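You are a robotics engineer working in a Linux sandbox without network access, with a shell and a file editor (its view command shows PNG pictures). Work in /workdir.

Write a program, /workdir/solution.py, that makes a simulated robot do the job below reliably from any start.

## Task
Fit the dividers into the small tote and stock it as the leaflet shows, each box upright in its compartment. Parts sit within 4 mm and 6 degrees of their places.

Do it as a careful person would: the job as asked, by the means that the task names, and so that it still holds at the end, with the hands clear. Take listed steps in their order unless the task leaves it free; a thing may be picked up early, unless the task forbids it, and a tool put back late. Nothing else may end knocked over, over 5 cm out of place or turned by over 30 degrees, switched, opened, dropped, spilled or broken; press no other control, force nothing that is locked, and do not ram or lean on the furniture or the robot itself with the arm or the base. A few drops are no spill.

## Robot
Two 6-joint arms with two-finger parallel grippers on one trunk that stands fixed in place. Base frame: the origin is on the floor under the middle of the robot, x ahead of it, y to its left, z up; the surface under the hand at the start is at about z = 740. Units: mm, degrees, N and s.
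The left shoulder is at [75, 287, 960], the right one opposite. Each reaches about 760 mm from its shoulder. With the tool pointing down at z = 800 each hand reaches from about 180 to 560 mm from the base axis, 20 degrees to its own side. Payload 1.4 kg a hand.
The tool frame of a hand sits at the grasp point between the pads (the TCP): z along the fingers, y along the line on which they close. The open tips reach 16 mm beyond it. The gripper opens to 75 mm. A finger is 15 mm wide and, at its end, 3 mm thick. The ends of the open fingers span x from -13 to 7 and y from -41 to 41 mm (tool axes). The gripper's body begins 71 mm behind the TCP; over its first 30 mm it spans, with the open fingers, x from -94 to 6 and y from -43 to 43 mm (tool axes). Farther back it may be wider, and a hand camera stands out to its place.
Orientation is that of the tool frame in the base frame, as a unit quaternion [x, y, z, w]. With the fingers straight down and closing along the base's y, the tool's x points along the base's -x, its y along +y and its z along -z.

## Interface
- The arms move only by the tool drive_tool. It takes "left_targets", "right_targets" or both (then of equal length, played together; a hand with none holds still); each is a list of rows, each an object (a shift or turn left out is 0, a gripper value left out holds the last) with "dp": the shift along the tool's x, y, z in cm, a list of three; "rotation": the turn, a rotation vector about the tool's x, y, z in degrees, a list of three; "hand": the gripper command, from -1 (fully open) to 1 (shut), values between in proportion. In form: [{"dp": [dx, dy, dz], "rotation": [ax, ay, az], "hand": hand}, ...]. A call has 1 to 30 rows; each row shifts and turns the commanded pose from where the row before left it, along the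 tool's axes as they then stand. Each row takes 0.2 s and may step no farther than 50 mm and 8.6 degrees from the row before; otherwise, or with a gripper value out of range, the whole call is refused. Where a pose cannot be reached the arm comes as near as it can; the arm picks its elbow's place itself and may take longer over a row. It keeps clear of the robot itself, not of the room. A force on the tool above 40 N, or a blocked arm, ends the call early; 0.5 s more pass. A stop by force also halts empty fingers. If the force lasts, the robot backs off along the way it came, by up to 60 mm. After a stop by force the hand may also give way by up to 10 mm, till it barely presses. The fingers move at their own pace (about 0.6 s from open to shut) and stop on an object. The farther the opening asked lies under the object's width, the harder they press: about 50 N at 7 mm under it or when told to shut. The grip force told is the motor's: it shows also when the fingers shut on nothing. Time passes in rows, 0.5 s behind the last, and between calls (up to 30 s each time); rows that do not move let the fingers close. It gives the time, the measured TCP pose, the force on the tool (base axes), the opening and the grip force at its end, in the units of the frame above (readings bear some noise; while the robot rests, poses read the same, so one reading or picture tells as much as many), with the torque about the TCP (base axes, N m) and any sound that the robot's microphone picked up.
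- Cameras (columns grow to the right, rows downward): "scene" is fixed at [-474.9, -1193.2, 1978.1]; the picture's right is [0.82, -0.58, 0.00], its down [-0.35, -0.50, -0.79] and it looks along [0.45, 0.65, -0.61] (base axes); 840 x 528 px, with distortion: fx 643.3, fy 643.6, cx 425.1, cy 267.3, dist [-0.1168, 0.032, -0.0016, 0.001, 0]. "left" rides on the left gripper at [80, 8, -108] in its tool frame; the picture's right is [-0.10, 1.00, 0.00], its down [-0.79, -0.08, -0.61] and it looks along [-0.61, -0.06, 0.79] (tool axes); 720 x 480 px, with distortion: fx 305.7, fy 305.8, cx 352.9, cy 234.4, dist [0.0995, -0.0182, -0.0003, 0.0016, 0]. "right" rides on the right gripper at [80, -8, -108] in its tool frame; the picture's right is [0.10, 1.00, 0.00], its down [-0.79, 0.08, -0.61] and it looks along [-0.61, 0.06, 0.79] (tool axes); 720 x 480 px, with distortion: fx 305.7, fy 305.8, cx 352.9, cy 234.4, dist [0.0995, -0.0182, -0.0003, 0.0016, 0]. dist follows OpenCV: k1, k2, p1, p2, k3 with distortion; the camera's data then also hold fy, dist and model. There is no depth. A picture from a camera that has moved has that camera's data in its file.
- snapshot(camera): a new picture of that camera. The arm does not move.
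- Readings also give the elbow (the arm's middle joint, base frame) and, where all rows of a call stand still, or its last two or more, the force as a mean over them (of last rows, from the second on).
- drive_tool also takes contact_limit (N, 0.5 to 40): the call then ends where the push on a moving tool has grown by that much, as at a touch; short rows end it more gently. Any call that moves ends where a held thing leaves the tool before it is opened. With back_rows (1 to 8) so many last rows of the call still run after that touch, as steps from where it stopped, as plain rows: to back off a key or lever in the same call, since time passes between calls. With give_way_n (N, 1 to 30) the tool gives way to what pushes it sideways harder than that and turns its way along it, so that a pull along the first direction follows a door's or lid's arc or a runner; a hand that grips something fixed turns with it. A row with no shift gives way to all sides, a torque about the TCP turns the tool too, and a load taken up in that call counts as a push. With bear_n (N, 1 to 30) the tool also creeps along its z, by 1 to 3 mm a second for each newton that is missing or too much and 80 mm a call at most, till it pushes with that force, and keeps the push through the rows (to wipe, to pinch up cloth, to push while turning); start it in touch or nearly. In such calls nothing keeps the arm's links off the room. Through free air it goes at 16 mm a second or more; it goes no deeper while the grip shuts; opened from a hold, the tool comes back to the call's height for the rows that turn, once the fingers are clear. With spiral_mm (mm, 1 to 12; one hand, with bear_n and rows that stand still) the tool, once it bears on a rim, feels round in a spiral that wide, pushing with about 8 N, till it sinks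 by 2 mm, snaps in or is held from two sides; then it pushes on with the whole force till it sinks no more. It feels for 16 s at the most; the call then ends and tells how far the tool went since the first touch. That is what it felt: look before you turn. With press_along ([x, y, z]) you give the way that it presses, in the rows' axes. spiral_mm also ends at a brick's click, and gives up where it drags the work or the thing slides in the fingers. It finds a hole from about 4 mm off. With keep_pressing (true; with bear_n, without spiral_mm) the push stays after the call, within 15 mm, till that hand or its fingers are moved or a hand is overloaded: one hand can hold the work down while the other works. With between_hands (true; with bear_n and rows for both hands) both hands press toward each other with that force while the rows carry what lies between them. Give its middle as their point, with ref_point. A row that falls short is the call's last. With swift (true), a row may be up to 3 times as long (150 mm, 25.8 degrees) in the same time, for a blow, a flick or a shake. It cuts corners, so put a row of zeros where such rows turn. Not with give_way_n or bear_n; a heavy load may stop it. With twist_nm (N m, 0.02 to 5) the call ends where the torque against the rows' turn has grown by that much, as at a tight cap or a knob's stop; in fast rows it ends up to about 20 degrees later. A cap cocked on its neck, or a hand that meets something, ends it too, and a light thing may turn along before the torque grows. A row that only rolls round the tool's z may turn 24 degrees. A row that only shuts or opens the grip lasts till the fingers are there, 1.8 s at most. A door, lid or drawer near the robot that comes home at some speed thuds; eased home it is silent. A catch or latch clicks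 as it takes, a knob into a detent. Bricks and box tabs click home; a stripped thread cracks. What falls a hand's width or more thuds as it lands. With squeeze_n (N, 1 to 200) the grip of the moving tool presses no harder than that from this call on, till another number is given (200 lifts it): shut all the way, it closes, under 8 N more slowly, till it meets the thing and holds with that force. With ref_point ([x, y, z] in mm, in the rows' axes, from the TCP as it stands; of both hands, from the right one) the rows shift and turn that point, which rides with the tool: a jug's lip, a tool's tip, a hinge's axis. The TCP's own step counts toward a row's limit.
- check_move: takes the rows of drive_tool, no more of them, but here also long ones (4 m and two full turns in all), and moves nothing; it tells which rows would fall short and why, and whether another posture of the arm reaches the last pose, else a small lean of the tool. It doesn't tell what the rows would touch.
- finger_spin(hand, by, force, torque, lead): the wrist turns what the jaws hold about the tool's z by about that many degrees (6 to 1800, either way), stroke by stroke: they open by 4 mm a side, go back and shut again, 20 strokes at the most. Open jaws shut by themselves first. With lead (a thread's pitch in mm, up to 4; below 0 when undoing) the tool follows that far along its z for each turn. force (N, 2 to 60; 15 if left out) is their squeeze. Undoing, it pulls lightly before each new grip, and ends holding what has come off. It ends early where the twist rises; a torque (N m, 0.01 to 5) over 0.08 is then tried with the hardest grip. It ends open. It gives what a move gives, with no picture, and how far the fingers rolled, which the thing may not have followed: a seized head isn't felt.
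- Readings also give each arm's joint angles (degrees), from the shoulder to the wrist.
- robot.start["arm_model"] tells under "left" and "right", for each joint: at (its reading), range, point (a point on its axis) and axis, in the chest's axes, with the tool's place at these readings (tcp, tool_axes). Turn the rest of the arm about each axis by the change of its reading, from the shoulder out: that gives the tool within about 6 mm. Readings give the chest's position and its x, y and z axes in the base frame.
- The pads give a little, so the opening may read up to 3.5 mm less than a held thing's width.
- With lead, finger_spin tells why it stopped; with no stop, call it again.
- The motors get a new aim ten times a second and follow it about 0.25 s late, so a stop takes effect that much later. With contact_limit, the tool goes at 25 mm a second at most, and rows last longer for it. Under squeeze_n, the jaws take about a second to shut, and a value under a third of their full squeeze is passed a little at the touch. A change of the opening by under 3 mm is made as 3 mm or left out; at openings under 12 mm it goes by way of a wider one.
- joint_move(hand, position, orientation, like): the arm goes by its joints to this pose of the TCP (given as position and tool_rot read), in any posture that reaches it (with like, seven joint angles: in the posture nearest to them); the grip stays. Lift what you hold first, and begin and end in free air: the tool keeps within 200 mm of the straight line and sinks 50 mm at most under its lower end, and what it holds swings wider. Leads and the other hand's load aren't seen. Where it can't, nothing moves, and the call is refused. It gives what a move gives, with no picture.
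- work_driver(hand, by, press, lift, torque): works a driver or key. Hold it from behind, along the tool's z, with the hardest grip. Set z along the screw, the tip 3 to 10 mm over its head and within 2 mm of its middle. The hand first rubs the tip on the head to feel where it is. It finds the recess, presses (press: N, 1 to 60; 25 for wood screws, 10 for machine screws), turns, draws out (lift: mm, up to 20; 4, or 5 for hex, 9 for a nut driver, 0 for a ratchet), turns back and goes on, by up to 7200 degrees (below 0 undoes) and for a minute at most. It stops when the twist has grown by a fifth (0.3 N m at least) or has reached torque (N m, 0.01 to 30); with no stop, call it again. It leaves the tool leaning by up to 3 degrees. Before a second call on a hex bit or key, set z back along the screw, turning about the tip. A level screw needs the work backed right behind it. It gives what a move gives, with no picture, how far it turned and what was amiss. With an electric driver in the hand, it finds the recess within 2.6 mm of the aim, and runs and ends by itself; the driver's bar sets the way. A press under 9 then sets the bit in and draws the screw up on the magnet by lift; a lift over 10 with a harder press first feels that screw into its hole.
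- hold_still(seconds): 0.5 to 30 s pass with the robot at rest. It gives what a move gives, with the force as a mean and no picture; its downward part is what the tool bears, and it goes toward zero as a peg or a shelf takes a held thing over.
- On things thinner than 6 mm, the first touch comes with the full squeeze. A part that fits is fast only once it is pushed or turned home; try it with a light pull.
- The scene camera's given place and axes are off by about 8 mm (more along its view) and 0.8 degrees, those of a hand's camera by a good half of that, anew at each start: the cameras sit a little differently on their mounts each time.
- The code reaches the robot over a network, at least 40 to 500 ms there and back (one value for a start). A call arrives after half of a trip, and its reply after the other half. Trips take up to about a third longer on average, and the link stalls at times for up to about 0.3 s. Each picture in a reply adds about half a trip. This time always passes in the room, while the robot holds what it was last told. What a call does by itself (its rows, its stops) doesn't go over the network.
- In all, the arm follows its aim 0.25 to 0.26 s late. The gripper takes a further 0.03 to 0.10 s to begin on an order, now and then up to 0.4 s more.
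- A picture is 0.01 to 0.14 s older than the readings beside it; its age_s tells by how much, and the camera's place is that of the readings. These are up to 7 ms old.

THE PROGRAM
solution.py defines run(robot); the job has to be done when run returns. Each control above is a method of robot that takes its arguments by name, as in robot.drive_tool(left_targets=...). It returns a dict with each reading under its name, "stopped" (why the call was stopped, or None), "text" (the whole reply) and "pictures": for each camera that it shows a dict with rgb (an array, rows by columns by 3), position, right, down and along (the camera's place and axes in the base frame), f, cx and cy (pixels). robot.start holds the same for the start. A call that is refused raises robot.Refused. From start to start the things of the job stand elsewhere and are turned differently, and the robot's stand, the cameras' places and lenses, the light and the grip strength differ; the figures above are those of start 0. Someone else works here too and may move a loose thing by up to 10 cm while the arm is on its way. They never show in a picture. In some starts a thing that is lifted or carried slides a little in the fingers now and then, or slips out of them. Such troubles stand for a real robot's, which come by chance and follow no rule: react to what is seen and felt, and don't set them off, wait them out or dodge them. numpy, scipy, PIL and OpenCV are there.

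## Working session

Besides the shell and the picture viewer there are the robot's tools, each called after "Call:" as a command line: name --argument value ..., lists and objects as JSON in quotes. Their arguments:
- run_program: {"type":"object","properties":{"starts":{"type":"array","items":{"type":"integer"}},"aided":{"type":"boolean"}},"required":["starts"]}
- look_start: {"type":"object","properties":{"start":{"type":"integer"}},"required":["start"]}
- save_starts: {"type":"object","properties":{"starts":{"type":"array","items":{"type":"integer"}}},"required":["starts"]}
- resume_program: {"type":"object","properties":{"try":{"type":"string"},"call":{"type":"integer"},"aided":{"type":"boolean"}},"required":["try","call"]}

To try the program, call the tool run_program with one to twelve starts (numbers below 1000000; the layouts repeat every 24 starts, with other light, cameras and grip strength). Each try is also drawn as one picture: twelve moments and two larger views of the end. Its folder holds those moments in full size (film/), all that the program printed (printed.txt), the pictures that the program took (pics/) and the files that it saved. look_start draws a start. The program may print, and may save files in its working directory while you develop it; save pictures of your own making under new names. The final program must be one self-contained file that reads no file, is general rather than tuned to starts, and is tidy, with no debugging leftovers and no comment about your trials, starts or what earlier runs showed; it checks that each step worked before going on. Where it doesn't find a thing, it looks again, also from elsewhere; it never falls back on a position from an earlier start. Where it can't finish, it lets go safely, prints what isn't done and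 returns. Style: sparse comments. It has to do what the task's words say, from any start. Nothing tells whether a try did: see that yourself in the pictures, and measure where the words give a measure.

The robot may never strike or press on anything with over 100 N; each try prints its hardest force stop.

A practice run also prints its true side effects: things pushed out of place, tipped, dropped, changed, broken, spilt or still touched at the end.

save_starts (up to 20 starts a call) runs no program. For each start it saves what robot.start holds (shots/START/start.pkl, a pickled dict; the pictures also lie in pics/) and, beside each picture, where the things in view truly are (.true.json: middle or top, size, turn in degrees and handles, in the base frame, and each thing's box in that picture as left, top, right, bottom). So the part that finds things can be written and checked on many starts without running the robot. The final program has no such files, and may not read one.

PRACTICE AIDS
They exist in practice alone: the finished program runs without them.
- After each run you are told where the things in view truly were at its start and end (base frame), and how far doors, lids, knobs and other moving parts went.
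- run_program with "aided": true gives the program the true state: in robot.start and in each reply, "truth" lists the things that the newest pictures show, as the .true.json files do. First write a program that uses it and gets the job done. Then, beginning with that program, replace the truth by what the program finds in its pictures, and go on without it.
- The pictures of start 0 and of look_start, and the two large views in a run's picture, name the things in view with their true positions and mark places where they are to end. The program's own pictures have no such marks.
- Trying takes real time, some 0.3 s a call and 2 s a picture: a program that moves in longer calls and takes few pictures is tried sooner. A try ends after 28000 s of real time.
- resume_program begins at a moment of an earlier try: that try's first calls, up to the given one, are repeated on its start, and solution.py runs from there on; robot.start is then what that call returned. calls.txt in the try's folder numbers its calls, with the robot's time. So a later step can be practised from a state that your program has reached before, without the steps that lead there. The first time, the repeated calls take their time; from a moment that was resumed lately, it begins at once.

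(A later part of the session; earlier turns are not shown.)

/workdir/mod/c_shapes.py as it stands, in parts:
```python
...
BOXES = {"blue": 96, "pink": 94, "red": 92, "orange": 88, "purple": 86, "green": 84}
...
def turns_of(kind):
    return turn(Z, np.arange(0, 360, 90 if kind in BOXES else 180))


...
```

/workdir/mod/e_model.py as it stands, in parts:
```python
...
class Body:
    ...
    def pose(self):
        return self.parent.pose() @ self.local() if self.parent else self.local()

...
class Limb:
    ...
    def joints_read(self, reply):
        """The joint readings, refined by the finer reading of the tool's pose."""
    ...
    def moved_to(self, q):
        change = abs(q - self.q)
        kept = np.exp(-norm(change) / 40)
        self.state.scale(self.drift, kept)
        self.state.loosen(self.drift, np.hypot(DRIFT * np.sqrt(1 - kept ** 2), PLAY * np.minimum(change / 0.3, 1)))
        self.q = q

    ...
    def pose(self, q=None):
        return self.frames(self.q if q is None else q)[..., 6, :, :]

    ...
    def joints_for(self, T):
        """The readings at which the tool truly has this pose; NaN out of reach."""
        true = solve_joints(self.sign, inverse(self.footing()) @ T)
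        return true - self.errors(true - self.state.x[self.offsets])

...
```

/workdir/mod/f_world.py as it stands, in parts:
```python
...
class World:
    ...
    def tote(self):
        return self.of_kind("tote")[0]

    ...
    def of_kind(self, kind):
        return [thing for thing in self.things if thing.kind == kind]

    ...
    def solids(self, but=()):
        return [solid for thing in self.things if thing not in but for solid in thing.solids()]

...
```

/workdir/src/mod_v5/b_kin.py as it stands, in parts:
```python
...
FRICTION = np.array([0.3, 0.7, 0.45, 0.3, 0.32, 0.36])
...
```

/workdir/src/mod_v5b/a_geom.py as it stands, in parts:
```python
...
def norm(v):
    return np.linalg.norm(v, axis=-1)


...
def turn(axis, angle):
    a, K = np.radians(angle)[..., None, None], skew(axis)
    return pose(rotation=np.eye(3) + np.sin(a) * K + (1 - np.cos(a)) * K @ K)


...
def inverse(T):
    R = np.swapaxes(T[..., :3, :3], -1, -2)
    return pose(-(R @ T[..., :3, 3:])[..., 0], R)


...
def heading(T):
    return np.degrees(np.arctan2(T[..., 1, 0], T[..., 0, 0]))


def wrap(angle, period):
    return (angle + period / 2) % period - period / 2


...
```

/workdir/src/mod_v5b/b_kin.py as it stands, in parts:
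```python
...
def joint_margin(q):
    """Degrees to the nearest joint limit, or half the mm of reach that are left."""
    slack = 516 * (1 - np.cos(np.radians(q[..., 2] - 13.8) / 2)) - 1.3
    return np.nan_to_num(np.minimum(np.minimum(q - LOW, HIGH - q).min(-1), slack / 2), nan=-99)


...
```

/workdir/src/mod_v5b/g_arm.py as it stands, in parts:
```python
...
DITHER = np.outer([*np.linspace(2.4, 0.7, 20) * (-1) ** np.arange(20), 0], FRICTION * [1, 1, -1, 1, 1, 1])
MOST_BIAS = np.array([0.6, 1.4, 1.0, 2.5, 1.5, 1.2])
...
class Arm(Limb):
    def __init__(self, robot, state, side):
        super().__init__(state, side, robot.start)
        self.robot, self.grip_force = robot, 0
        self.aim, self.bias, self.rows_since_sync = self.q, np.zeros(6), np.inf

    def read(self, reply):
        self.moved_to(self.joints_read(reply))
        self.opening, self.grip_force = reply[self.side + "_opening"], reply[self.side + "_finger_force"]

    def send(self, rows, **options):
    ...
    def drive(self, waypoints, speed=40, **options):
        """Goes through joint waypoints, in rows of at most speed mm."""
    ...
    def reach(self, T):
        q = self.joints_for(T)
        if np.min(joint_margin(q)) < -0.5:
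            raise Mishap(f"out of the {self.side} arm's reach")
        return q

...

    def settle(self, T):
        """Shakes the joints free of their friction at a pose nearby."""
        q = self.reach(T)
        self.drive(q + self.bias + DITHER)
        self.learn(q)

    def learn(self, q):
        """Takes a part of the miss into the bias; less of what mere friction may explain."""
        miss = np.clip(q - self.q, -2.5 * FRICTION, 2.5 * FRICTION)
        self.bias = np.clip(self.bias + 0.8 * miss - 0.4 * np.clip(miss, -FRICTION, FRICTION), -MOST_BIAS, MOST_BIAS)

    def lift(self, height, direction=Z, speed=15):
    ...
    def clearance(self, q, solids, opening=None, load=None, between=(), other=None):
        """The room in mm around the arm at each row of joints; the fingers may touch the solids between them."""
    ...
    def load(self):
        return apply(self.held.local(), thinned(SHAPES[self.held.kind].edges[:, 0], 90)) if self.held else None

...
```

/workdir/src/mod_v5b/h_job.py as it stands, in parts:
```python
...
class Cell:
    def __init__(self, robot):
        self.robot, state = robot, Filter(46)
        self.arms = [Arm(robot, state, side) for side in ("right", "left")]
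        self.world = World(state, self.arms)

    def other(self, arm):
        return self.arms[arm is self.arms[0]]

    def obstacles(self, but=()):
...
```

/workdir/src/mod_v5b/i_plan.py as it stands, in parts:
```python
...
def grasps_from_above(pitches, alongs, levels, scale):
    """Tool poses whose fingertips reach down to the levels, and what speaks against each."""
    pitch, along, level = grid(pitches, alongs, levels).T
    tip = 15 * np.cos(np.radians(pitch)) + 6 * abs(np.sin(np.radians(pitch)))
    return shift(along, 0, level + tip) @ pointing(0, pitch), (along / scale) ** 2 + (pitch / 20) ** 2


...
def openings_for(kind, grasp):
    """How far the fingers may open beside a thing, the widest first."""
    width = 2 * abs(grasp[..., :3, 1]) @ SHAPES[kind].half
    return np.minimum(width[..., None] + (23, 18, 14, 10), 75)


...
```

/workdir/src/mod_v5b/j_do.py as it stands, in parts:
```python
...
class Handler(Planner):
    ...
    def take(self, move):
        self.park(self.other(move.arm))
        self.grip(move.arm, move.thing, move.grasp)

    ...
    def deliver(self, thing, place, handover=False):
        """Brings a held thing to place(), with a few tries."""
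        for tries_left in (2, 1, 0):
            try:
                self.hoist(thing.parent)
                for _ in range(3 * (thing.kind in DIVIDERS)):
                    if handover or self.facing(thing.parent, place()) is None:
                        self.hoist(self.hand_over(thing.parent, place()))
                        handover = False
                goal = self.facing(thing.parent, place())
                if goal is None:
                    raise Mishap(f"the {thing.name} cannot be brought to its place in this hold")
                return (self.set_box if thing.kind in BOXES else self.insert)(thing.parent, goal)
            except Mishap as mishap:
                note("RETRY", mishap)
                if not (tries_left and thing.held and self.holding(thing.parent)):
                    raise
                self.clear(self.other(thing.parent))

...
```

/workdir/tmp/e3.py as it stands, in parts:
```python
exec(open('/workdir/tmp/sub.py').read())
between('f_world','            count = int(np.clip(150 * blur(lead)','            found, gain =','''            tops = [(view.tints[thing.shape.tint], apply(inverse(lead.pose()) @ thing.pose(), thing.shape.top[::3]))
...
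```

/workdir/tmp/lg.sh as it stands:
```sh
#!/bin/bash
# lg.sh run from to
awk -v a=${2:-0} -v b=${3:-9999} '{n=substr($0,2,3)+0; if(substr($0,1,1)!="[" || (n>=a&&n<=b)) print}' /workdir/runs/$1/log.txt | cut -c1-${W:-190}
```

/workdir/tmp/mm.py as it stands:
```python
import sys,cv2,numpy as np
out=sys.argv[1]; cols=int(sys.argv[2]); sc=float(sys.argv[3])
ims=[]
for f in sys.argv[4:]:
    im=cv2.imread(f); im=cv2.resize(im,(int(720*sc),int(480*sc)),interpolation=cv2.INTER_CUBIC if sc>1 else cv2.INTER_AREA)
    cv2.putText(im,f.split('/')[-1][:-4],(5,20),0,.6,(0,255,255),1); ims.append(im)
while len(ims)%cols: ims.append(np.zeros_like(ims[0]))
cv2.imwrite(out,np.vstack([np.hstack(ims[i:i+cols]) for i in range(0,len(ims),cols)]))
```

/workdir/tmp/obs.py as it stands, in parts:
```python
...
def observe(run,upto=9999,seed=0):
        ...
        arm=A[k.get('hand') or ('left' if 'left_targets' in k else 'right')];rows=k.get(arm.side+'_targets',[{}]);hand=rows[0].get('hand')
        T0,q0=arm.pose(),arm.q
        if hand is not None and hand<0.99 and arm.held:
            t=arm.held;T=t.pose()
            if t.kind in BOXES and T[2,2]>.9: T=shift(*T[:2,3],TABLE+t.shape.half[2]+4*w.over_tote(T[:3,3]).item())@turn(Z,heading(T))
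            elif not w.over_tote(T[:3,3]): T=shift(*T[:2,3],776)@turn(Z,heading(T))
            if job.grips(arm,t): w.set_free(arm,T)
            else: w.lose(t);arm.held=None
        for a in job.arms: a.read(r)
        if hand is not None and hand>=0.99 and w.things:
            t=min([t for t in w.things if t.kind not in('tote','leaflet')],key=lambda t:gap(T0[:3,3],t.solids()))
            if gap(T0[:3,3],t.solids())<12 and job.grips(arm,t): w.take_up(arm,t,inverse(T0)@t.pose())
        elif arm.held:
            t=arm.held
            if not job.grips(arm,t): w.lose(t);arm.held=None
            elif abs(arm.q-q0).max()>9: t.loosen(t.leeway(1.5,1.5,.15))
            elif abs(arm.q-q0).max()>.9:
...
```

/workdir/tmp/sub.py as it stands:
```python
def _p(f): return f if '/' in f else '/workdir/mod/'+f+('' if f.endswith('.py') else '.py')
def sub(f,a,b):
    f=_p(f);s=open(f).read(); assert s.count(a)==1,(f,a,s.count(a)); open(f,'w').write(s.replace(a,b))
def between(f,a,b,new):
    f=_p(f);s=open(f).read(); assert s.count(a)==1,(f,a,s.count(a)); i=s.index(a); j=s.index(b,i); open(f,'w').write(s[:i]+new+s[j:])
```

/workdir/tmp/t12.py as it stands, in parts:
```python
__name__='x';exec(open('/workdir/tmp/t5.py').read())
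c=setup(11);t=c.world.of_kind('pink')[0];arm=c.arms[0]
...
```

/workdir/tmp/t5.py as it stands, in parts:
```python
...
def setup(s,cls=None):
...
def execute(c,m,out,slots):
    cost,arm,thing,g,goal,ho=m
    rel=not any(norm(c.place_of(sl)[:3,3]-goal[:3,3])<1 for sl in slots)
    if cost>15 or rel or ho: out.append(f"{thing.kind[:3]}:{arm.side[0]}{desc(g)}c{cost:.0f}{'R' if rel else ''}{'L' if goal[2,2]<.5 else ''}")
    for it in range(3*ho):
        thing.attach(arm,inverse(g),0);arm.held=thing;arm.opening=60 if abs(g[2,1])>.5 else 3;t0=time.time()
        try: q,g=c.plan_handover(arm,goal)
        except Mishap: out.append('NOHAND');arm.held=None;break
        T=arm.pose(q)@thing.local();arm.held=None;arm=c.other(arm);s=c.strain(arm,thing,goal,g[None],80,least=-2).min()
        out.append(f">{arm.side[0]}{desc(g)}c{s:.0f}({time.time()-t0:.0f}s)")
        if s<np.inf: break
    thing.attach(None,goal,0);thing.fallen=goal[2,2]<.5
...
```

```bash
cd /workdir && W=170 tmp/lg.sh 016_start12 11 22 | grep -v review; cat tmp/ov.py; W=170 tmp/lg.sh 016_start19 311 314;  W=170 tmp/lg.sh 016_start19 329 340
```

```text
[ 11]   see l 1.2 pur1.00 gre0.95 ora0.97 red0.56 tot0.96 blu0.91 lon0.95 ora0.96 pur0.84 blu0.95 gre0.89 pin0.99 lon1.00
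[ 11]         new long [ 272. -121.  776.] 0.95 0.92 201.0 1.0 0.22 True
[ 11] MOVE long left 16.06 [-38.     0.    22.96   0.   136.     0.  ] [ 271.99 -121.5   776.     -0.     -0.    -87.71] [556.86 -92.05 774.07] False
[ 12]   see l 0.7 pur0.97 gre0.95 ora1.00 red0.89 tot1.00 lon0.91 ora0.96 pur0.89 blu0.93 gre0.90 pin0.98 lon0.96
[ 13]   see l 0.6 pur0.97 gre0.94 ora0.96 red0.93 tot1.00 lon0.86 ora0.99 pur0.81 blu0.74 gre0.87 pin0.94 lon0.92
[ 14]   see l 0.9 pur1.00 gre0.95 ora1.00 tot0.98 lon0.74 ora0.98 gre1.00 pin0.96 lon0.86
[ 14] steer 0.35 [-0.47  0.62  0.11  0.05 -0.06  0.11]
[ 14] grip 2.2
[ 15]   see l 0.6 gre1.00 ora1.00 red0.72 tot0.96 lon0.90 ora0.96 pur0.79 blu0.97 gre0.86 pin0.96 lon*0.86
[ 15] hold 2.2 [-37.49   0.3   23.74  -0.22 136.17  -0.35]
[ 16]   see l 1.3 pur0.96 gre0.98 red0.98 tot0.88 lon0.79 ora0.95 pur0.89 blu0.94 lea0.92 lon*1.00
[ 16] hold 2.2 [-37.52   0.34  23.53  -0.32 136.09  -0.2 ]
[ 16] watch 0.54 [1 1 1 1 1 1 1 1 1 1]
[ 17]   see r 2.2 gre0.97 ora0.89 tot0.89 lon0.96 ora0.90 sho1.00 sho0.86 sho0.92 pur0.79 blu0.82 gre0.81 pin0.78 lea0.42 red1.00 lon*0.96
[ 17] hold 2.2 [-39.6   -1.71   9.09  -0.82 137.1   -2.91]
[ 18]   see r 3.5 gre0.95 ora0.89 tot0.84 lon0.96 ora0.96 sho0.95 sho0.85 sho0.93 pur0.80 blu0.88 gre0.83 pin0.81 lea0.43 red1.00 lon*0.83
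[ 19]   see l 4.4 pur0.00 gre0.00 red0.00 tot0.78 lon0.00 ora0.00 pur0.21 blu0.00 lea0.90 lon*0.81
[ 19] steer 24.53 [-13.48   8.26  -0.79  -0.89  24.02  -1.  ]
[ 20]   see r 3.0 ora0.87 tot0.88 ora0.94 sho1.00 sho0.87 sho0.99 pur0.82 blu0.82 gre0.83 pin0.78 lea0.42 red0.98 lon*0.96 gre0.95 lon0.97
[ 21]   see l 0.3 
[ 21] steer 25.77 [ 22.8  -11.29  18.47   2.51 -21.49   0.42]
[ 21] ends (78, 7, -2) [-25.59 -11.57 -64.42   0.03 -17.04  41.82]
[ 21] RETRY the long divider does not go into its slots
[ 22]   see l 2.2 ora1.00 red0.69 tot0.57 ora0.45 pur0.73 blu0.32 pin0.83 lea0.80 lon*0.03 pur0.96 gre1.00 lon1.00
[ 22] hold 2.2 [-36.43  -4.67  18.48  -1.16 135.1   -1.98]
"""ov.py run seed n... : overlays from the observer"""
exec(open('/workdir/tmp/obs.py').read())
want=list(map(int,sys.argv[3:]));ims=[]
for o in observe(sys.argv[1],max(want),int(sys.argv[2])):
    if o.n>=min(want)-int(os.environ.get('B',0)):
        print(o.n,o.arm.side[0],' '.join(f'{k.kind[:3]}{"*"*k.held}{v:.2f}' for k,v in o.sh.items()))
        for k in o.w.notes:
            if k[0] in('review','locate','forget') and (k[0]!='review' or k[-2]) or k[0]=='new' and k[-1]: print('     ',*k)
    if o.n in want: ims.append(overlay(o.w,o.arm,o.w.view,o.sh))
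montage(ims,2)
[311]   see r 0.4 blu0.95 sho0.69 lon0.96 lea1.00 red0.73 sho0.71 sho0.81 pur0.96 lon0.94 tot0.83
[311]         review red 0.5 0.0 66 0.73 0.63 [4.9 2.  0.  0.  0.  0.1] True
[311] SEATED [ 0.77  0.46 -0.29  0.77  0.16 -0.69]
[311] MOVE pink right 52.0 [  0.     0.    35.56  17.1  107.98 -12.2 ] [ 762.41 -327.54  786.49   -0.49   -0.11   40.87] [ 480. -160.  787.] False
[312]   see r 1.7 pin0.07 lea0.04
[312]         review pink 0.07 0.05 55 0.07 0.05 [-0.  0. -0.  0.  0. -0.] False
[312]         review pink 0.07 0.05 55 0.07 0.05 [-0.  0. -0.  0.  0. -0.] False
[312]         review leaflet 0.04 0.02 101 0.04 0.02 [-0. -0.  0.  0.  0. -0.] False
[312]         review leaflet 0.04 0.02 101 0.04 0.02 [-0. -0.  0.  0.  0. -0.] False
[313]   see r 1.7 pin0.05 lea0.08
[313]         review pink 0.05 0.05 55 0.05 0.05 [-0.  0. -0.  0.  0. -0.] False
[313]         review pink 0.05 0.05 55 0.74 0.5 [  0.4 -10.6  16.4  -2.   -0.7  -5.5] False
[313]         review leaflet 0.08 0.06 101 0.08 0.06 [-0. -0.  0.  0.  0. -0.] False
[313]         review leaflet 0.08 0.06 101 0.08 0.06 [-0. -0.  0.  0.  0. -0.] False
[313] MISHAP the pink box is not seen at its place
[314]   see r 1.4 blu0.67 red0.24 pur0.59 lea0.95 ora0.90 gre0.80 pur0.73 pin1.00
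[314]         review purple 0.59 0.55 111 0.59 0.55 [ 0. -0.  0.  0.  0.  0.] False
[314]         review purple 0.59 0.55 111 0.59 0.55 [ 0. -0.  0.  0.  0.  0.] False
[314]         review orange 0.65 0.5 60 0.9 0.85 [-0.6  0.2  0.   0.   0.  -0.3] True
[314]         review green 0.14 0.08 111 0.14 0.08 [-0.  0.  0.  0.  0. -0.] False
[314]         review green 0.14 0.08 111 0.8 0.75 [-25.    7.    0.    0.    0.  -19.8] True
[314]         new pink [ 770. -331.  787.] 0.77 0.57 117.0 1.0 0.36 True
[314]         top pink 7 10
[314] MOVE blue right 10.42 [  0.     0.    42.15   0.   160.     0.  ] [ 547.61 -410.66  788.      0.     -0.    -43.45] [220. -80. 788.] False
[329]   see r 2.2 lon0.86 sho0.97 sho1.00 pur0.34 lon1.00 blu0.06 tot0.79
[329]         review tote 0.79 0.08 58 0.79 0.08 [-0.   0.1  0.   0.   0.   0. ] False
[329]         review tote 0.79 0.08 58 0.79 0.08 [-0.   0.1  0.   0.   0.   0. ] False
[329]         review purple 0.34 0.0 38 0.34 0.0 [0. 0. 0. 0. 0. 0.] False
[329]         review purple 0.34 0.0 38 0.34 0.0 [0. 0. 0. 0. 0. 0.] False
[329]         review blue 0.06 0.0 89 0.06 0.0 [0. 0. 0. 0. 0. 0.] False
[329]         review blue 0.06 0.0 89 0.06 0.0 [0. 0. 0. 0. 0. 0.] False
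[329] SET [-0.35 -0.8   0.    0.    0.   -0.04]
[329] MOVE pink right 59.42 [ -3.71  11.41  35.56  67.19  92.48 -47.93] [ 768.1  -330.23  787.02    0.     -0.     40.42] [ 440. -180.  787.] False
[330]   see r 0.8 pin0.06 lea0.52
[330]         review pink 0.06 0.0 53 0.06 0.0 [-0.  0.  0.  0. -0.  0.] False
[330]         review pink 0.06 0.0 53 0.06 0.0 [-0.  0.  0.  0. -0.  0.] False
[331]   see r 0.5 pin0.48 lea0.92
[331]         review pink 0.48 0.0 54 0.48 0.0 [-0.  0.  0.  0.  0. -0.] False
[331]         review pink 0.48 0.0 54 0.48 0.0 [-0.  0.  0.  0.  0. -0.] False
[331] MISHAP the pink box is not seen at its place
[332]   see r 0.6 pur0.65 ora0.00 gre0.79 lea0.91 pin1.00
[332]         new pink [ 766. -330.  787.] 0.75 0.67 117.0 1.0 0.26 True
[332]         top pink 9 10
[332] MOVE pink right 65.16 [  0.     0.    35.56  17.1  107.98 -12.2 ] [ 766.17 -329.94  787.01   -0.     -0.     40.64] [ 420. -200.  787.] False
[333]   see r 0.3 lea1.00 pin0.76
[333]         top pink 9 0
[334]   see r 0.5 lea1.00 pin0.73
[334]         review pink 0.57 0.36 58 0.72 0.6 [ 0.9  0.2  0.   0.   0.  -0.7] False
[334]         review pink 0.57 0.36 58 0.73 0.68 [ 0.9  0.2  0.   0.   0.  -0.7] True
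[334]         top pink 9 0
[335]   see r 0.2 lea1.00 pin0.65
[335]         top pink 14 5
[335] steer 1.07 [ 3.22 -0.55 -1.09  0.16 -0.11  0.13]
[336]   see r 0.2 lea1.00 pin0.72
[336]         top pink 19 5
[336] steer 0.28 [ 0.85  0.48 -0.45 -0.11  0.28  0.13]
[336] grip 61.8
[336] MISHAP the pink box is not in the grip
[337]   see r 1.1 pur0.65 gre0.49 lea1.00 ora0.65 pin0.58
[337]         review green 0.49 0.3 71 0.49 0.3 [-0.  0.  0.  0.  0. -0.] False
[337]         review green 0.49 0.3 71 0.49 0.3 [-0.  0.  0.  0.  0. -0.] False
[337]         review pink 0.58 0.51 117 0.58 0.51 [ 0. -0.  0.  0.  0. -0.] False
[337]         review pink 0.58 0.51 117 0.58 0.51 [ 0. -0.  0.  0.  0. -0.] False
[337] MOVE pink right 70.9 [ -3.71  11.41  35.56  67.19  92.48 -47.93] [ 766.32 -329.89  787.03   -0.01    0.     40.54] [ 400. -200.  787.] False
[338]   see r 0.7 lea0.92 pin0.08
[338]         review pink 0.08 0.05 65 0.08 0.05 [ 0. -0.  0.  0.  0. -0.] False
[338]         review pink 0.08 0.05 65 0.08 0.05 [ 0. -0.  0.  0.  0. -0.] False
[339]   see r 0.6 lea0.92 pin0.03
[339]         review pink 0.03 0.0 65 0.03 0.0 [ 0. -0.  0.  0.  0. -0.] False
[339]         review pink 0.03 0.0 65 0.03 0.0 [ 0. -0.  0.  0.  0. -0.] False
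[339] MISHAP the pink box is not seen at its place
[340]   see r 1.2 pur0.55 lea1.00 ora0.60 gre0.78 pin1.00
[340]         review purple 0.55 0.33 40 0.55 0.33 [-0.  0.  0.  0.  0.  0.] False
[340]         review purple 0.55 0.33 40 0.55 0.33 [-0.  0.  0.  0.  0.  0.] False
[340]         review orange 0.6 0.47 75 0.6 0.47 [-0. -0.  0.  0.  0. -0.] False
[340]         review orange 0.6 0.47 75 0.6 0.47 [-0. -0.  0.  0.  0. -0.] False
[340]         new pink [ 767. -331.  787.] 0.71 0.63 117.0 1.0 0.29 True
[340]         top pink 5 10
[340] MOVE pink right 76.62 [ -1.85  -5.71  35.56 -67.19  92.48  47.93] [ 766.77 -330.9   787.01    0.     -0.    -50.24] [ 420. -160.  787.] False
```

```bash
cd /workdir && python tmp/mm.py tmp/a.png 2 1 runs/016_start19/v312.jpg runs/016_start19/v332.jpg runs/016_start19/v333.jpg runs/016_start19/v336.jpg; python - <<'E'
import pickle
d=pickle.load(open('/workdir/runs/016_start19/log.pkl','rb'))
print([ (t['name'],t['centre'],t['yaw']) for t in d['start']['truth']])
S=[r for n,k,r in d['calls'] if n=='snapshot']
for i in (309,310,329,330,333,334,335):
    print(i+3,[(t['centre'],t['yaw']) for t in S[i].get('truth',[]) if 'gauze' in t['name']])
E
```

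```text
[('small tote', [508.0, 55.0, 775.0], -87.0), ('long divider', [288.0, 99.0, 776.0], -101.0), ('long divider', [331.0, 91.0, 776.0], -101.0), ('short divider', [492.0, 343.0, 776.0], -94.0), ('short divider', [536.0, 340.0, 776.0], -94.0), ('short divider', [580.0, 338.0, 776.0], -94.0), ('candle bulb box', [548.0, -413.0, 788.0], -133.0), ('candle bulb box', [401.0, 440.0, 788.0], 57.0), ('gauze box', [766.0, -335.0, 787.0], 40.0), ('loose tea box', [444.0, -492.0, 786.0], 18.0), ('hand cream box', [291.0, -263.0, 784.0], -1.0), ('ear plug box', [500.0, -317.0, 783.0], 101.0), ('loose tea box', [698.0, 345.0, 786.0], 51.0), ('hand cream box', [550.0, -233.0, 784.0], 39.0), ('ear plug box', [340.0, -142.0, 783.0], 107.0), ('small battery box', [289.0, -480.0, 782.0], -46.0)]
312 [([766.0, -335.0, 787.0], 40.0)]
313 [([766.0, -335.0, 787.0], 40.0)]
332 [([766.0, -335.0, 787.0], 40.0)]
333 [([766.0, -335.0, 787.0], 40.0)]
336 [([766.0, -335.0, 787.0], 40.0)]
337 [([767.0, -336.0, 787.0], 39.0)]
338 [([767.0, -336.0, 787.0], 39.0)]
```

View /workdir/tmp/a.png

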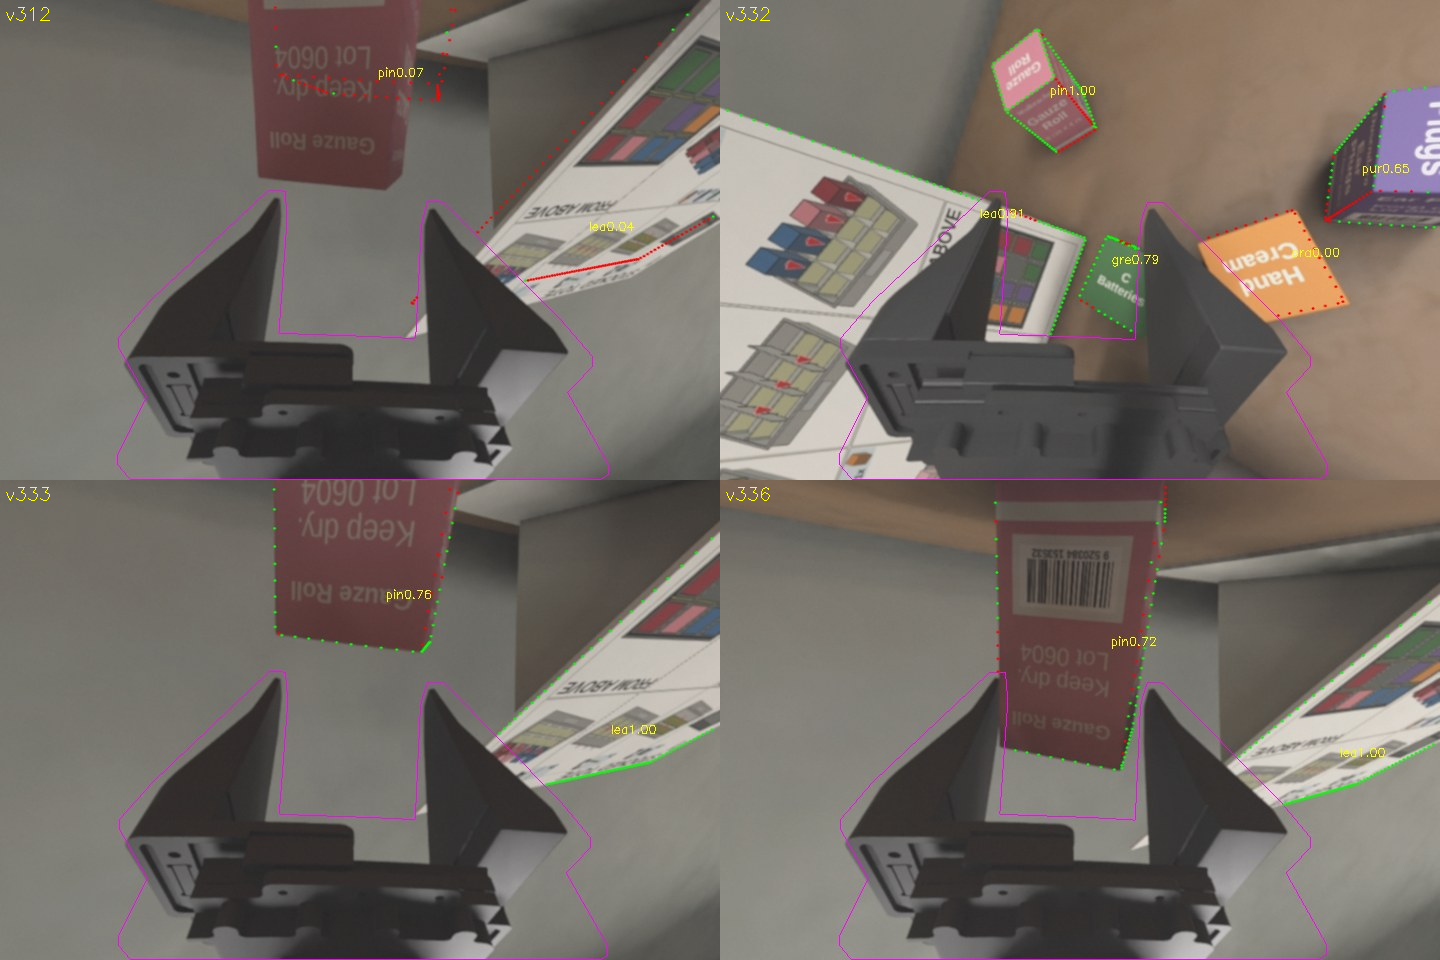

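```bash
cd /workdir && python - <<'E'
import pickle
d=pickle.load(open('/workdir/runs/016_start19/log.pkl','rb'))
n=2
for name,k,r in d['calls']:
    if name=='snapshot': n+=1;continue
    if n in (335,336):
        print(n,name,{a:(b if not isinstance(b,list) else (len(b),b[0])) for a,b in k.items()});print('   ',{a:b for a,b in r.items() if a.startswith('right') or a in('stopped','time')})
E
```

```text
335 drive_tool {'right_targets': (8, {'dp': [0.6331749180538964, 0.6421170983736146, 0.42672226532934304], 'rotation': [-0.349853881695875, 0.8757339879663614, 0.7757367083332132]})}
    {'stopped': None, 'time': 1682.9, 'right_position': [778.4, -339.0, 812.6], 'right_tool_rot': [-0.176, 0.804, 0.107, 0.557], 'right_contact_force': [-2.9, 0.9, 0.4], 'right_torque': [-0.01, -0.03, -0.01], 'right_opening': 74.7, 'right_finger_force': 0.2, 'right_joint angles': [-9.0, 82.9, 0.0, 32.2, -0.8, 60.2, -14.0], 'right_elbow': [339.0, -343.9, 993.0], "right joints allow a turn about the tool's z of": [20.0, -100.0]}
335 drive_tool {'right_targets': (8, {'dp': [0.8979777454631517, 0.6201006035891965, 0.4244609141237049], 'rotation': [-0.15761631918578353, 0.8323153241652814, 0.7536374419663973]})}
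    {'stopped': None, 'time': 1685.3, 'right_position': [777.9, -337.4, 812.4], 'right_tool_rot': [-0.178, 0.804, 0.107, 0.557], 'right_contact_force': [-3.3, -0.1, 1.7], 'right_torque': [0.04, 0.01, 0.02], 'right_opening': 74.7, 'right_finger_force': 0.1, 'right_joint angles': [-8.8, 82.7, 0.0, 32.6, -0.9, 60.1, -14.3], 'right_elbow': [338.0, -343.0, 994.1], "right joints allow a turn about the tool's z of": [20.0, -100.0]}
336 drive_tool {'right_targets': (2, {'hand': 1.0}), 'squeeze_n': 20}
    {'stopped': None, 'time': 1688.1, 'right_position': [777.7, -337.4, 812.4], 'right_tool_rot': [-0.178, 0.804, 0.107, 0.557], 'right_contact_force': [-0.9, -0.2, 1.0], 'right_mean force': [0.32, -0.22, 0.29], 'right_torque': [-0.02, 0.03, -0.01], 'right_opening': 61.8, 'right_finger_force': 17.1, 'right_joint angles': [-8.8, 82.4, 0.0, 33.2, -1.3, 60.1, -14.3], 'right_elbow': [338.1, -342.9, 994.9], "right joints allow a turn about the tool's z of": [20.0, -100.0]}
336 drive_tool {'right_targets': (2, {'hand': -1.0})}
    {'stopped': None, 'time': 1689.5, 'right_position': [777.8, -337.7, 812.5], 'right_tool_rot': [-0.178, 0.804, 0.107, 0.557], 'right_contact_force': [0.0, -0.8, 0.1], 'right_mean force': [-0.59, 0.05, 0.52], 'right_torque': [0.02, -0.02, -0.01], 'right_opening': 74.7, 'right_finger_force': 0.1, 'right_joint angles': [-8.9, 82.5, 0.0, 33.1, -1.3, 60.1, -14.3], 'right_elbow': [338.1, -342.9, 994.9], "right joints allow a turn about the tool's z of": [20.0, -100.0]}
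336 drive_tool {'right_targets': (4, {'dp': [-1.0832378777047325, 0.00017968594031572138, -0.22323669405059832], 'rotation': [-0.04474290826555767, -0.14641089368831017, -0.06557686673277335]})}
    {'stopped': None, 'time': 1691.0, 'right_position': [778.4, -337.0, 835.4], 'right_tool_rot': [-0.179, 0.803, 0.107, 0.559], 'right_contact_force': [2.4, -0.5, -0.9], 'right_torque': [0.01, -0.04, 0.05], 'right_opening': 74.7, 'right_finger_force': 0.0, 'right_joint angles': [-8.8, 79.8, 0.0, 33.5, 0.7, 60.1, -14.3], 'right_elbow': [336.9, -343.1, 1007.2], "right joints allow a turn about the tool's z of": [20.0, -100.0]}
336 drive_tool {'right_targets': (3, {'dp': [-0.9612631512776033, -0.005499296743676041, -0.23620050451973212], 'rotation': [0.030448853801147598, -0.36762549847250453, -0.23277272165887372]})}
    {'stopped': None, 'time': 1692.4, 'right_position': [778.4, -336.8, 861.3], 'right_tool_rot': [-0.178, 0.806, 0.108, 0.555], 'right_contact_force': [5.5, -0.7, -2.3], 'right_torque': [-0.02, -0.03, -0.04], 'right_opening': 74.7, 'right_finger_force': 0.0, 'right_joint angles': [-8.8, 78.3, 0.0, 30.2, 6.1, 60.1, -14.2], 'right_elbow': [335.2, -343.0, 1014.1], "right joints allow a turn about the tool's z of": [10.0, -100.0]}
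336 drive_tool {'right_targets': (21, {'dp': [-1.0922531183612818, 0.4240388761737563, -1.2981340162759722], 'rotation': [-0.25402018201649285, 1.0440700808934318, 0.6667917850036096]})}
    {'stopped': None, 'time': 1697.5, 'right_position': [649.0, -353.6, 882.8], 'right_tool_rot': [0.751, 0.524, 0.402, 0.004], 'right_contact_force': [-4.8, 1.8, 0.5], 'right_torque': [-0.01, 0.0, 0.01], 'right_opening': 74.7, 'right_finger_force': 0.0, 'right_joint angles': [-18.1, 52.9, 0.0, 71.5, 22.2, 54.3, 103.1], 'right_elbow': [278.9, -371.0, 1119.1], "right joints allow a turn about the tool's z of": [10.0, -220.0]}
336 joint_move {'hand': 'right', 'position': (3, 649.4631449314453), 'orientation': (4, 0.7504923438724431), 'like': (7, -18.168469376130535)}
    {'stopped': None, 'time': 1698.4, 'right_position': [649.0, -353.5, 883.0], 'right_tool_rot': [0.75, 0.525, 0.402, 0.004], 'right_contact_force': [-1.4, 1.7, 0.2], 'right_torque': [-0.05, 0.03, -0.01], 'right_opening': 74.7, 'right_finger_force': 0.1, 'right_joint angles': [-18.1, 52.8, 0.0, 71.6, 22.1, 54.3, 103.1], 'right_elbow': [279.3, -370.9, 1119.9]}
```

```bash
cd /workdir && cp -r mod src/mod_v6 && python - <<'E'
exec(open('/workdir/tmp/sub.py').read())
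# --- arm
sub('g_arm','''        self.robot, self.grip_force = robot, 0
''','''        self.robot, self.grip_force, self.partner = robot, 0, None
''')
sub('g_arm','''        self.moved_to(self.joints_read(reply))
        self.opening, self.grip_force = reply[self.side + "_opening"], reply[self.side + "_finger_force"]
''','''        for arm in (self, self.partner):
            arm.moved_to(arm.joints_read(reply))
            arm.opening, arm.grip_force = reply[arm.side + "_opening"], reply[arm.side + "_finger_force"]
''')
sub('g_arm','''    def settle(self, T):
        """Shakes the joints free of their friction at a pose nearby."""
        q = self.reach(T)
        self.drive(q + self.bias + DITHER)
        self.learn(q)
''','''    def settle(self, T, free=True):
        """Shakes the joints free of their friction at a pose nearby."""
        q = self.reach(T)
        self.drive(q + self.bias + DITHER)
        if free:
            self.learn(q)
''')
sub('g_arm','''        """Takes a part of the miss into the bias; less of what mere friction may explain."""
        miss = np.clip(q - self.q, -2.5 * FRICTION, 2.5 * FRICTION)
        self.bias = np.clip(self.bias + 0.8 * miss - 0.4 * np.clip(miss, -FRICTION, FRICTION), -MOST_BIAS, MOST_BIAS)
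''','''        """Takes a miss in free air into the bias; less of what mere friction may explain."""
        miss = np.clip(q - self.q, -2.5 * FRICTION, 2.5 * FRICTION)
        self.bias = np.clip(self.bias + 0.9 * miss - 0.5 * np.clip(miss, -0.4 * FRICTION, 0.4 * FRICTION), -MOST_BIAS, MOST_BIAS)
''')
sub('h_job','''        self.world = World(state, self.arms)

    def other(self, arm):
        return self.arms[arm is self.arms[0]]
''','''        self.arms[0].partner, self.arms[1].partner = self.arms[::-1]
        self.world = World(state, self.arms)
''')
import re
for f in ('h_job','i_plan','j_do'):
    p='/workdir/mod/'+f+'.py';s=open(p).read()
    s=s.replace('self.other(move.arm)','move.arm.partner').replace('self.other(thing.parent)','thing.parent.partner')
    s=re.sub(r'self\.other\((\w+)\)',r'\1.partner',s);open(p,'w').write(s)
s=open('/workdir/tmp/t5.py').read().replace('c.other(arm)','arm.partner');open('/workdir/tmp/t5.py','w').write(s)
s=open('/workdir/tmp/obs.py').read().replace('for a in job.arms: a.read(r)','arm.read(r)');open('/workdir/tmp/obs.py','w').write(s)
E
grep -n "other(" mod/*.py; OMP_NUM_THREADS=1 python tmp/t5.py "range(0,12)" > tmp/o1.txt 2>&1 & OMP_NUM_THREADS=1 python tmp/t5.py "range(12,24)" > tmp/o2.txt 2>&1; wait; cat tmp/o1.txt tmp/o2.txt
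```

```text
0 24 DRAGl:rp0o11c2[21.  6.]-21
1 12 DRAGs:lp0o2c3[-25.  -8.]-16 blu:rp0o0c9R ora:rp20o6c21R
2 17 DRAGs:lp0o2c2[-28.  -9.]6 ora:rp30o0c24R blu:rp0o0c9R pin:rp71o6c16 ora:rp20o0c13R
3 9
4 8
5 8
6 9
7 19 DRAGs:lp0o2c3[-9.  6.]-12 ora:rp65o0c16
8 9 pin:rp51o12c19 ora:rp65o0c16 pur:rp20o0c20R gre:rp65o12c23
9 12 DRAGs:lp0o9c4[-14.   1.]20 sho:lp51o51c26 >rp20o65c0(1s) ora:rp-20o0c19R
10 9
11 8 FAIL[('pink', [66.0, -37.0])] [ 782. -327.] gre:rp65o0c17
12 9 lon:lp37o108c23 DRAGs:lp0o9c12[-32. -19.]20 sho:lp-40o40c25 >rp30o58c0(1s)
13 8 lon:rp58o45c16 DRAGs:lp20o2c5[-18.   6.]-17
14 11 ora:rp-10o0c17R red:lp0o0c9R gre:rp30o0c25R ora:rp65o6c17
15 9 red:lp58o6c17
16 9 blu:rp0o0c7R
17 8 pur:rp0o0c9R
18 7 blu:rp58o0c21R
19 8 pin:rp71o6s-18c44 blu:rp20o0c10R
20 11 blu:rp37o0c10R ora:rp0o0c11R
21 7
22 7
23 34 DRAGl:rp0o3c2[30.  3.]4 ora:rp-20o0c12R
```

```bash
cd /workdir && grep -n -E "MISHAP|RETRY|MOVE|DRAG|dragged|HANDOVER|CORRECT|STOPPED" runs/015_start11/log.txt | cut -c1-200 | tail -22; cat > tmp/far.py <<'E'
import sys
sys.argv=['x','[]']
exec(open('/workdir/tmp/t5.py').read())
for s in range(24):
    c=setup(s);out=[]
    for t in c.world.things:
        if t.kind in BOXES:
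            p=t.pose()[:2,3];arm=c.arms[int(p[1]>0)];d=p-arm.stand.anchor[:2,3]
            if norm(d)>640: out.append(f"{t.kind}{p.round()} r{norm(d):.0f} yaw{wrap(heading(t.pose())-np.degrees(np.arctan2(d[1],d[0])),90):.0f}")
    print(s,c.world.tote.pose()[:2,3],*out)
E
python tmp/far.py
```

```text
497:[144] MOVE pink right 22.73 [ -0.    -6.    36.78 -87.26  87.26  55.59] [ 775.1  -330.58  786.93] [ 360. -260.  787.]
507:[148] MISHAP the pink box is not where it was
512:[149] MOVE pink right 22.44 [ -0.    -6.    36.78 -87.26  87.26  55.59] [ 779.26 -333.86  786.93] [ 300. -240.  787.]
536:[160] MOVE red right 5.43 [  0.     0.    39.99   0.   150.     0.  ] [ 444.4  -305.81  785.81] [ 589.9  -193.84  790.16]
558:[170] MOVE blue left 4.78 [  0.     0.    41.59 106.02 106.02 -35.47] [599.11 262.29 787.72] [557.82  26.7  791.99]
581:[181] MOVE blue right 3.42 [  0.     0.    41.59 106.02 106.02 -35.47] [ 562.95 -588.99  787.99] [568.78 -46.72 792.05]
606:[192] MOVE pink right 2.25 [  0.     0.    40.99   0.   150.     0.  ] [ 300.34 -240.02  787.  ] [ 578.87 -120.46  791.11]
633:[201] MOVE red right 8.17 [   0.      0.     38.96 -166.89    0.     67.43] [345.   240.92 786.02] [ 524.54 -203.28  790.16]
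660:[211] MOVE orange right 7.09 [  -6.      0.     38.15   -0.   -160.     -0.  ] [ 313.32 -380.47  784.  ] [492.6   17.   787.99]
697:[222] MOVE blue left 4.75 [  0.     0.    41.59   0.   143.     0.  ] [541.71  41.96 790.95] [557.91  26.52 792.  ]
702:[223] MISHAP the blue box is not where it was
711:[225] MOVE purple right 3.71 [  0.     0.    37.15   0.   160.     0.  ] [ 554.47 -419.03  782.92] [503.7  -56.18 787.05]
747:[235] CORRECT blue 4.8 [ 2.41 -1.26 -0.98 -0.1  -0.06  0.84]
778:[242] CORRECT blue 3.42 [-5.25 -0.   -1.04 -0.23 -0.25 -0.08]
785:[243] MISHAP the blue box is not where it was
792:[245] CORRECT blue 3.42 [ 4.9   0.2  -1.   -0.23 -0.25 -0.34]
824:[253] CORRECT orange 9.5 [-2.28  1.2  -0.73 -0.19  0.06 -0.05]
855:[260] CORRECT orange 8.7 [-5.29 -1.17 -0.67 -0.26 -0.08  0.09]
882:[267] MOVE green right 15.94 [  0.     0.    31.78 -87.26  87.26  55.59] [ 733.43 -445.8   782.11] [ 448.9  -138.83  786.1 ]
914:[279] MOVE orange right 6.39 [  0.     0.    38.15   0.   160.     0.  ] [ 576.63 -316.31  783.99] [427.75   7.66 787.98]
951:[288] MOVE green right 5.4 [  0.   0.  35.   0. 180.   0.] [ 442.59 -547.54  781.99] [ 459.63 -212.68  786.15]
982:[297] MOVE purple right 3.06 [  0.     0.    36.81   0.   170.     0.  ] [ 354.9  -466.94  782.98] [438.56 -65.69 787.04]
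0 [454. -41.]
1 [533.  65.] green[ 739. -371.] r683 yaw-1
2 [528.  96.] pink[ 696. -220.] r641 yaw-29
3 [467. -51.]
4 [488.  36.] orange[ 719. -222.] r664 yaw15
5 [455.  41.]
6 [504. -72.]
7 [ 447. -132.] orange[ 697. -537.] r680 yaw27 orange[ 698. -456.] r657 yaw1
8 [575.  45.] green[ 792. -348.] r734 yaw3
9 [ 496. -121.] red[ 638. -601.] r652 yaw33 purple[ 683. -529.] r664 yaw15
10 [462.  46.]
11 [515. -88.] pink[ 782. -327.] r723 yaw21 green[ 737. -438.] r691 yaw28
12 [535. -99.]
13 [550. -47.]
14 [495. -90.] pink[ 712. -460.] r671 yaw-9 orange[ 674. -585.] r677 yaw36
15 [438. -13.]
16 [451.  91.]
17 [492.  22.]
18 [501.  -1.] blue[ 722. -444.] r677 yaw26
19 [508.  55.] pink[ 766. -335.] r707 yaw43
20 [464. 103.]
21 [455.  30.] red[717. 302.] r657 yaw-37
22 [441. -12.]
23 [399.  20.]
```

```bash
cd /workdir && cat > tmp/far2.py <<'E'
import sys
S=int(sys.argv[1]);K=sys.argv[2]
sys.argv=['x','[]']
exec(open('/workdir/tmp/t5.py').read())
c=setup(S);t=max(c.world.of_kind(K),key=lambda t:t.pose()[0,3]);arm=c.arms[0];T=t.pose()
print([(u.kind,u.pose()[:2,3].round().tolist(),round(heading(u.pose()))) for u in c.world.things if norm(u.pose()[:2,3]-T[:2,3])<330])
half=t.shape.half
for askew in (0,-9,9,-18,18):
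  for pitch in (58,65,71,77,83,90):
    row=[]
    for along in (0,-6,-12,-17):
        g,_=grasps_from_above([pitch],[along],[half[2]-22],6)
        tools=T@turn(Z,askew)@turns_of(K)@g[0];q=arm.joints_for(tools);m=joint_margin(q);k=np.argmax(m)
        if m[k]<-50: row.append('   --    ');continue
        op=openings_for(K,inverse(T)@tools[k])[-1]
        row.append('%4.0f/%4.0f/%4.0f'%(m[k],arm.clearance(q[k],c.obstacles(but=[t]),op,between=t.solids())[0],arm.clearance(q[k],[],op)[0]))
    print(askew,pitch,*row)
E
python tmp/far2.py 11 pink; python tmp/far2.py 19 pink
```

```text
[('pink', [782.0, -327.0], -71), ('orange', [581.0, -311.0], -40), ('purple', [559.0, -413.0], 16), ('green', [737.0, -438.0], 16), ('leaflet', [690.0, -88.0], 0)]
0 58    --        --        --        --    
0 65   -2/  -2/  30    2/   2/  30    5/  -2/  30    7/   0/  30
0 71    6/  -1/  14    9/  -0/  14   11/  -1/  14   14/  -1/  14
0 77   11/  -2/  -2   14/  -2/  -2   16/  -2/  -2   18/  -2/  -2
0 83   14/ -18/ -18   16/ -18/ -18   19/ -18/ -18   21/ -18/ -18
0 90   14/ -35/ -35   17/ -35/ -35   19/ -35/ -35   22/ -35/ -35
-9 58    --        --       -1/   3/  35    2/  -2/  35
-9 65    4/  -1/  30    7/  -1/  30   10/   1/  30   12/  -2/  30
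-9 71   10/  -2/  14   13/  -2/  14   16/  -1/  14   19/  -2/  14
-9 77   15/  -2/  -2   18/  -2/  -2   21/  -2/  -2   23/  -2/  -2
-9 83   18/ -18/ -18   21/ -18/ -18   24/ -18/ -18   26/ -18/ -18
-9 90   19/ -35/ -35   22/ -35/ -35   24/ -35/ -35   27/ -35/ -35
9 58    --        --        --        --    
9 65    --        --        --        0/   0/  30
9 71   -2/  -1/  14    2/  -1/  14    4/  -1/  14    6/   1/  14
9 77    4/  -2/  -2    7/  -2/  -2    9/  -2/  -2   11/  -2/  -2
9 83    7/ -18/ -18    9/ -18/ -18   12/ -18/ -18   14/ -18/ -18
9 90    7/ -35/ -35   10/ -35/ -35   12/ -35/ -35   14/ -35/ -35
-18 58    --        --        2/  -3/  35    4/  -7/  35
-18 65    6/   0/  30    9/  -2/  30   12/  -2/  30   14/  -5/  30
-18 71   12/  -2/  14   15/  -2/  14   18/  -1/  14   21/  -2/  14
-18 77   17/  -2/  -2   20/  -2/  -2   23/  -2/  -2   26/  -2/  -2
-18 83   20/ -18/ -18   23/ -18/ -18   26/ -18/ -18   29/ -18/ -18
-18 90   21/ -35/ -35   24/ -35/ -35   27/ -35/ -35   29/ -35/ -35
18 58    --        --        --        --    
18 65    --        --        --        --    
18 71    --        --        --        --    
18 77    --        --       -2/  -2/  -2    1/  -2/  -2
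18 83    --        0/ -18/ -18    2/ -18/ -18    4/ -18/ -18
18 90    --        0/ -35/ -35    2/ -35/ -35    4/ -35/ -35
[('blue', [548.0, -413.0], -133), ('pink', [766.0, -335.0], 40), ('purple', [500.0, -317.0], 101), ('orange', [550.0, -233.0], 39)]
0 58    --        --        --        --    
0 65    --        --        --        --    
0 71    --        --        --       -2/  14/  14
0 77   -5/  -2/  -2    1/  -2/  -2    3/  -2/  -2    4/  -2/  -2
0 83    2/ -18/ -18    4/ -18/ -18    6/ -18/ -18    7/ -18/ -18
0 90    2/ -35/ -35    4/ -35/ -35    5/ -35/ -35    7/ -35/ -35
-9 58    --        --        --        --    
-9 65    --        0/  30/  30    2/  26/  30    4/  22/  30
-9 71    4/  14/  14    6/  14/  14    9/  14/  14   10/  14/  14
-9 77    9/  -2/  -2   11/  -2/  -2   13/  -2/  -2   15/  -2/  -2
-9 83   11/ -18/ -18   13/ -18/ -18   16/ -18/ -18   17/ -18/ -18
-9 90   11/ -35/ -35   14/ -35/ -35   16/ -35/ -35   17/ -35/ -35
9 58    --        --        --        --    
9 65    --        --        --       -4/  26/  30
9 71   -0/  14/  14    2/  14/  14    4/  14/  14    6/  14/  14
9 77    5/  -2/  -2    7/  -2/  -2    9/  -2/  -2   10/  -2/  -2
9 83    7/ -18/ -18    9/ -18/ -18   11/ -18/ -18   13/ -18/ -18
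9 90    7/ -35/ -35    9/ -35/ -35   11/ -35/ -35   12/ -35/ -35
-18 58    --        --        1/  11/  35    3/   6/  35
-18 65    5/  25/  30    8/  19/  30   10/  13/  30   12/   8/  30
-18 71   12/  14/  14   14/  14/  14   17/  14/  14   19/  12/  14
-18 77   16/  -2/  -2   19/  -2/  -2   21/  -2/  -2   23/  -2/  -2
-18 83   19/ -18/ -18   21/ -18/ -18   24/ -18/ -18   26/ -18/ -18
-18 90   19/ -35/ -35   22/ -35/ -35   24/ -35/ -35   26/ -35/ -35
18 58    --        --        --       -2/  13/  35
18 65    2/  25/  30    4/  26/  30    7/  20/  30    9/  16/  30
18 71    8/  14/  14   11/  14/  14   13/  14/  14   15/  14/  14
18 77   13/  -2/  -2   15/  -2/  -2   18/  -2/  -2   20/  -2/  -2
18 83   15/ -18/ -18   18/ -18/ -18   20/ -18/ -18   22/ -18/ -18
18 90   16/ -35/ -35   18/ -35/ -35   20/ -35/ -35   22/ -35/ -35
```

```bash
cd /workdir && grep -h "new leaflet" runs/015_start11/log.txt runs/016_start*/log.txt runs/015_start3/log.txt | head -20; python tmp/mm.py tmp/a.png 2 1 runs/015_start11/v145.jpg runs/015_start11/v147.jpg runs/015_start11/v151.jpg shots/11/pics/000_scene.png
```

```text
[  3]         new leaflet [704.  16.] 0.97 0.88 101.0 0.38 0.83 0.41 True
[  4]         new leaflet [685.  17. 868.] 0.99 0.97 96.0 0.22 0.28 True
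[241]         new leaflet [ 786. -154.  868.] 0.84 0.83 76.0 0.25 1.38 True
[242]         new leaflet [699. -83. 868.] 1.0 1.0 107.0 0.37 0.22 True
[  3]         new leaflet [709. 230. 868.] 0.94 0.94 89.0 0.29 0.42 True
[  8]         new leaflet [704.  10. 868.] 1.0 1.0 117.0 0.33 0.27 True
[  3]         new leaflet [689. 146. 868.] 0.96 0.8 89.0 0.27 0.3 True
[  3]         new leaflet [647.  46. 868.] 1.0 1.0 75.0 0.32 0.41 True
[  3]         new leaflet [ 710. -109.  868.] 0.99 0.98 89.0 0.51 0.46 True
[  3]         new leaflet [634. -49.] 0.98 0.94 119.0 0.48 0.83 0.24 True
```

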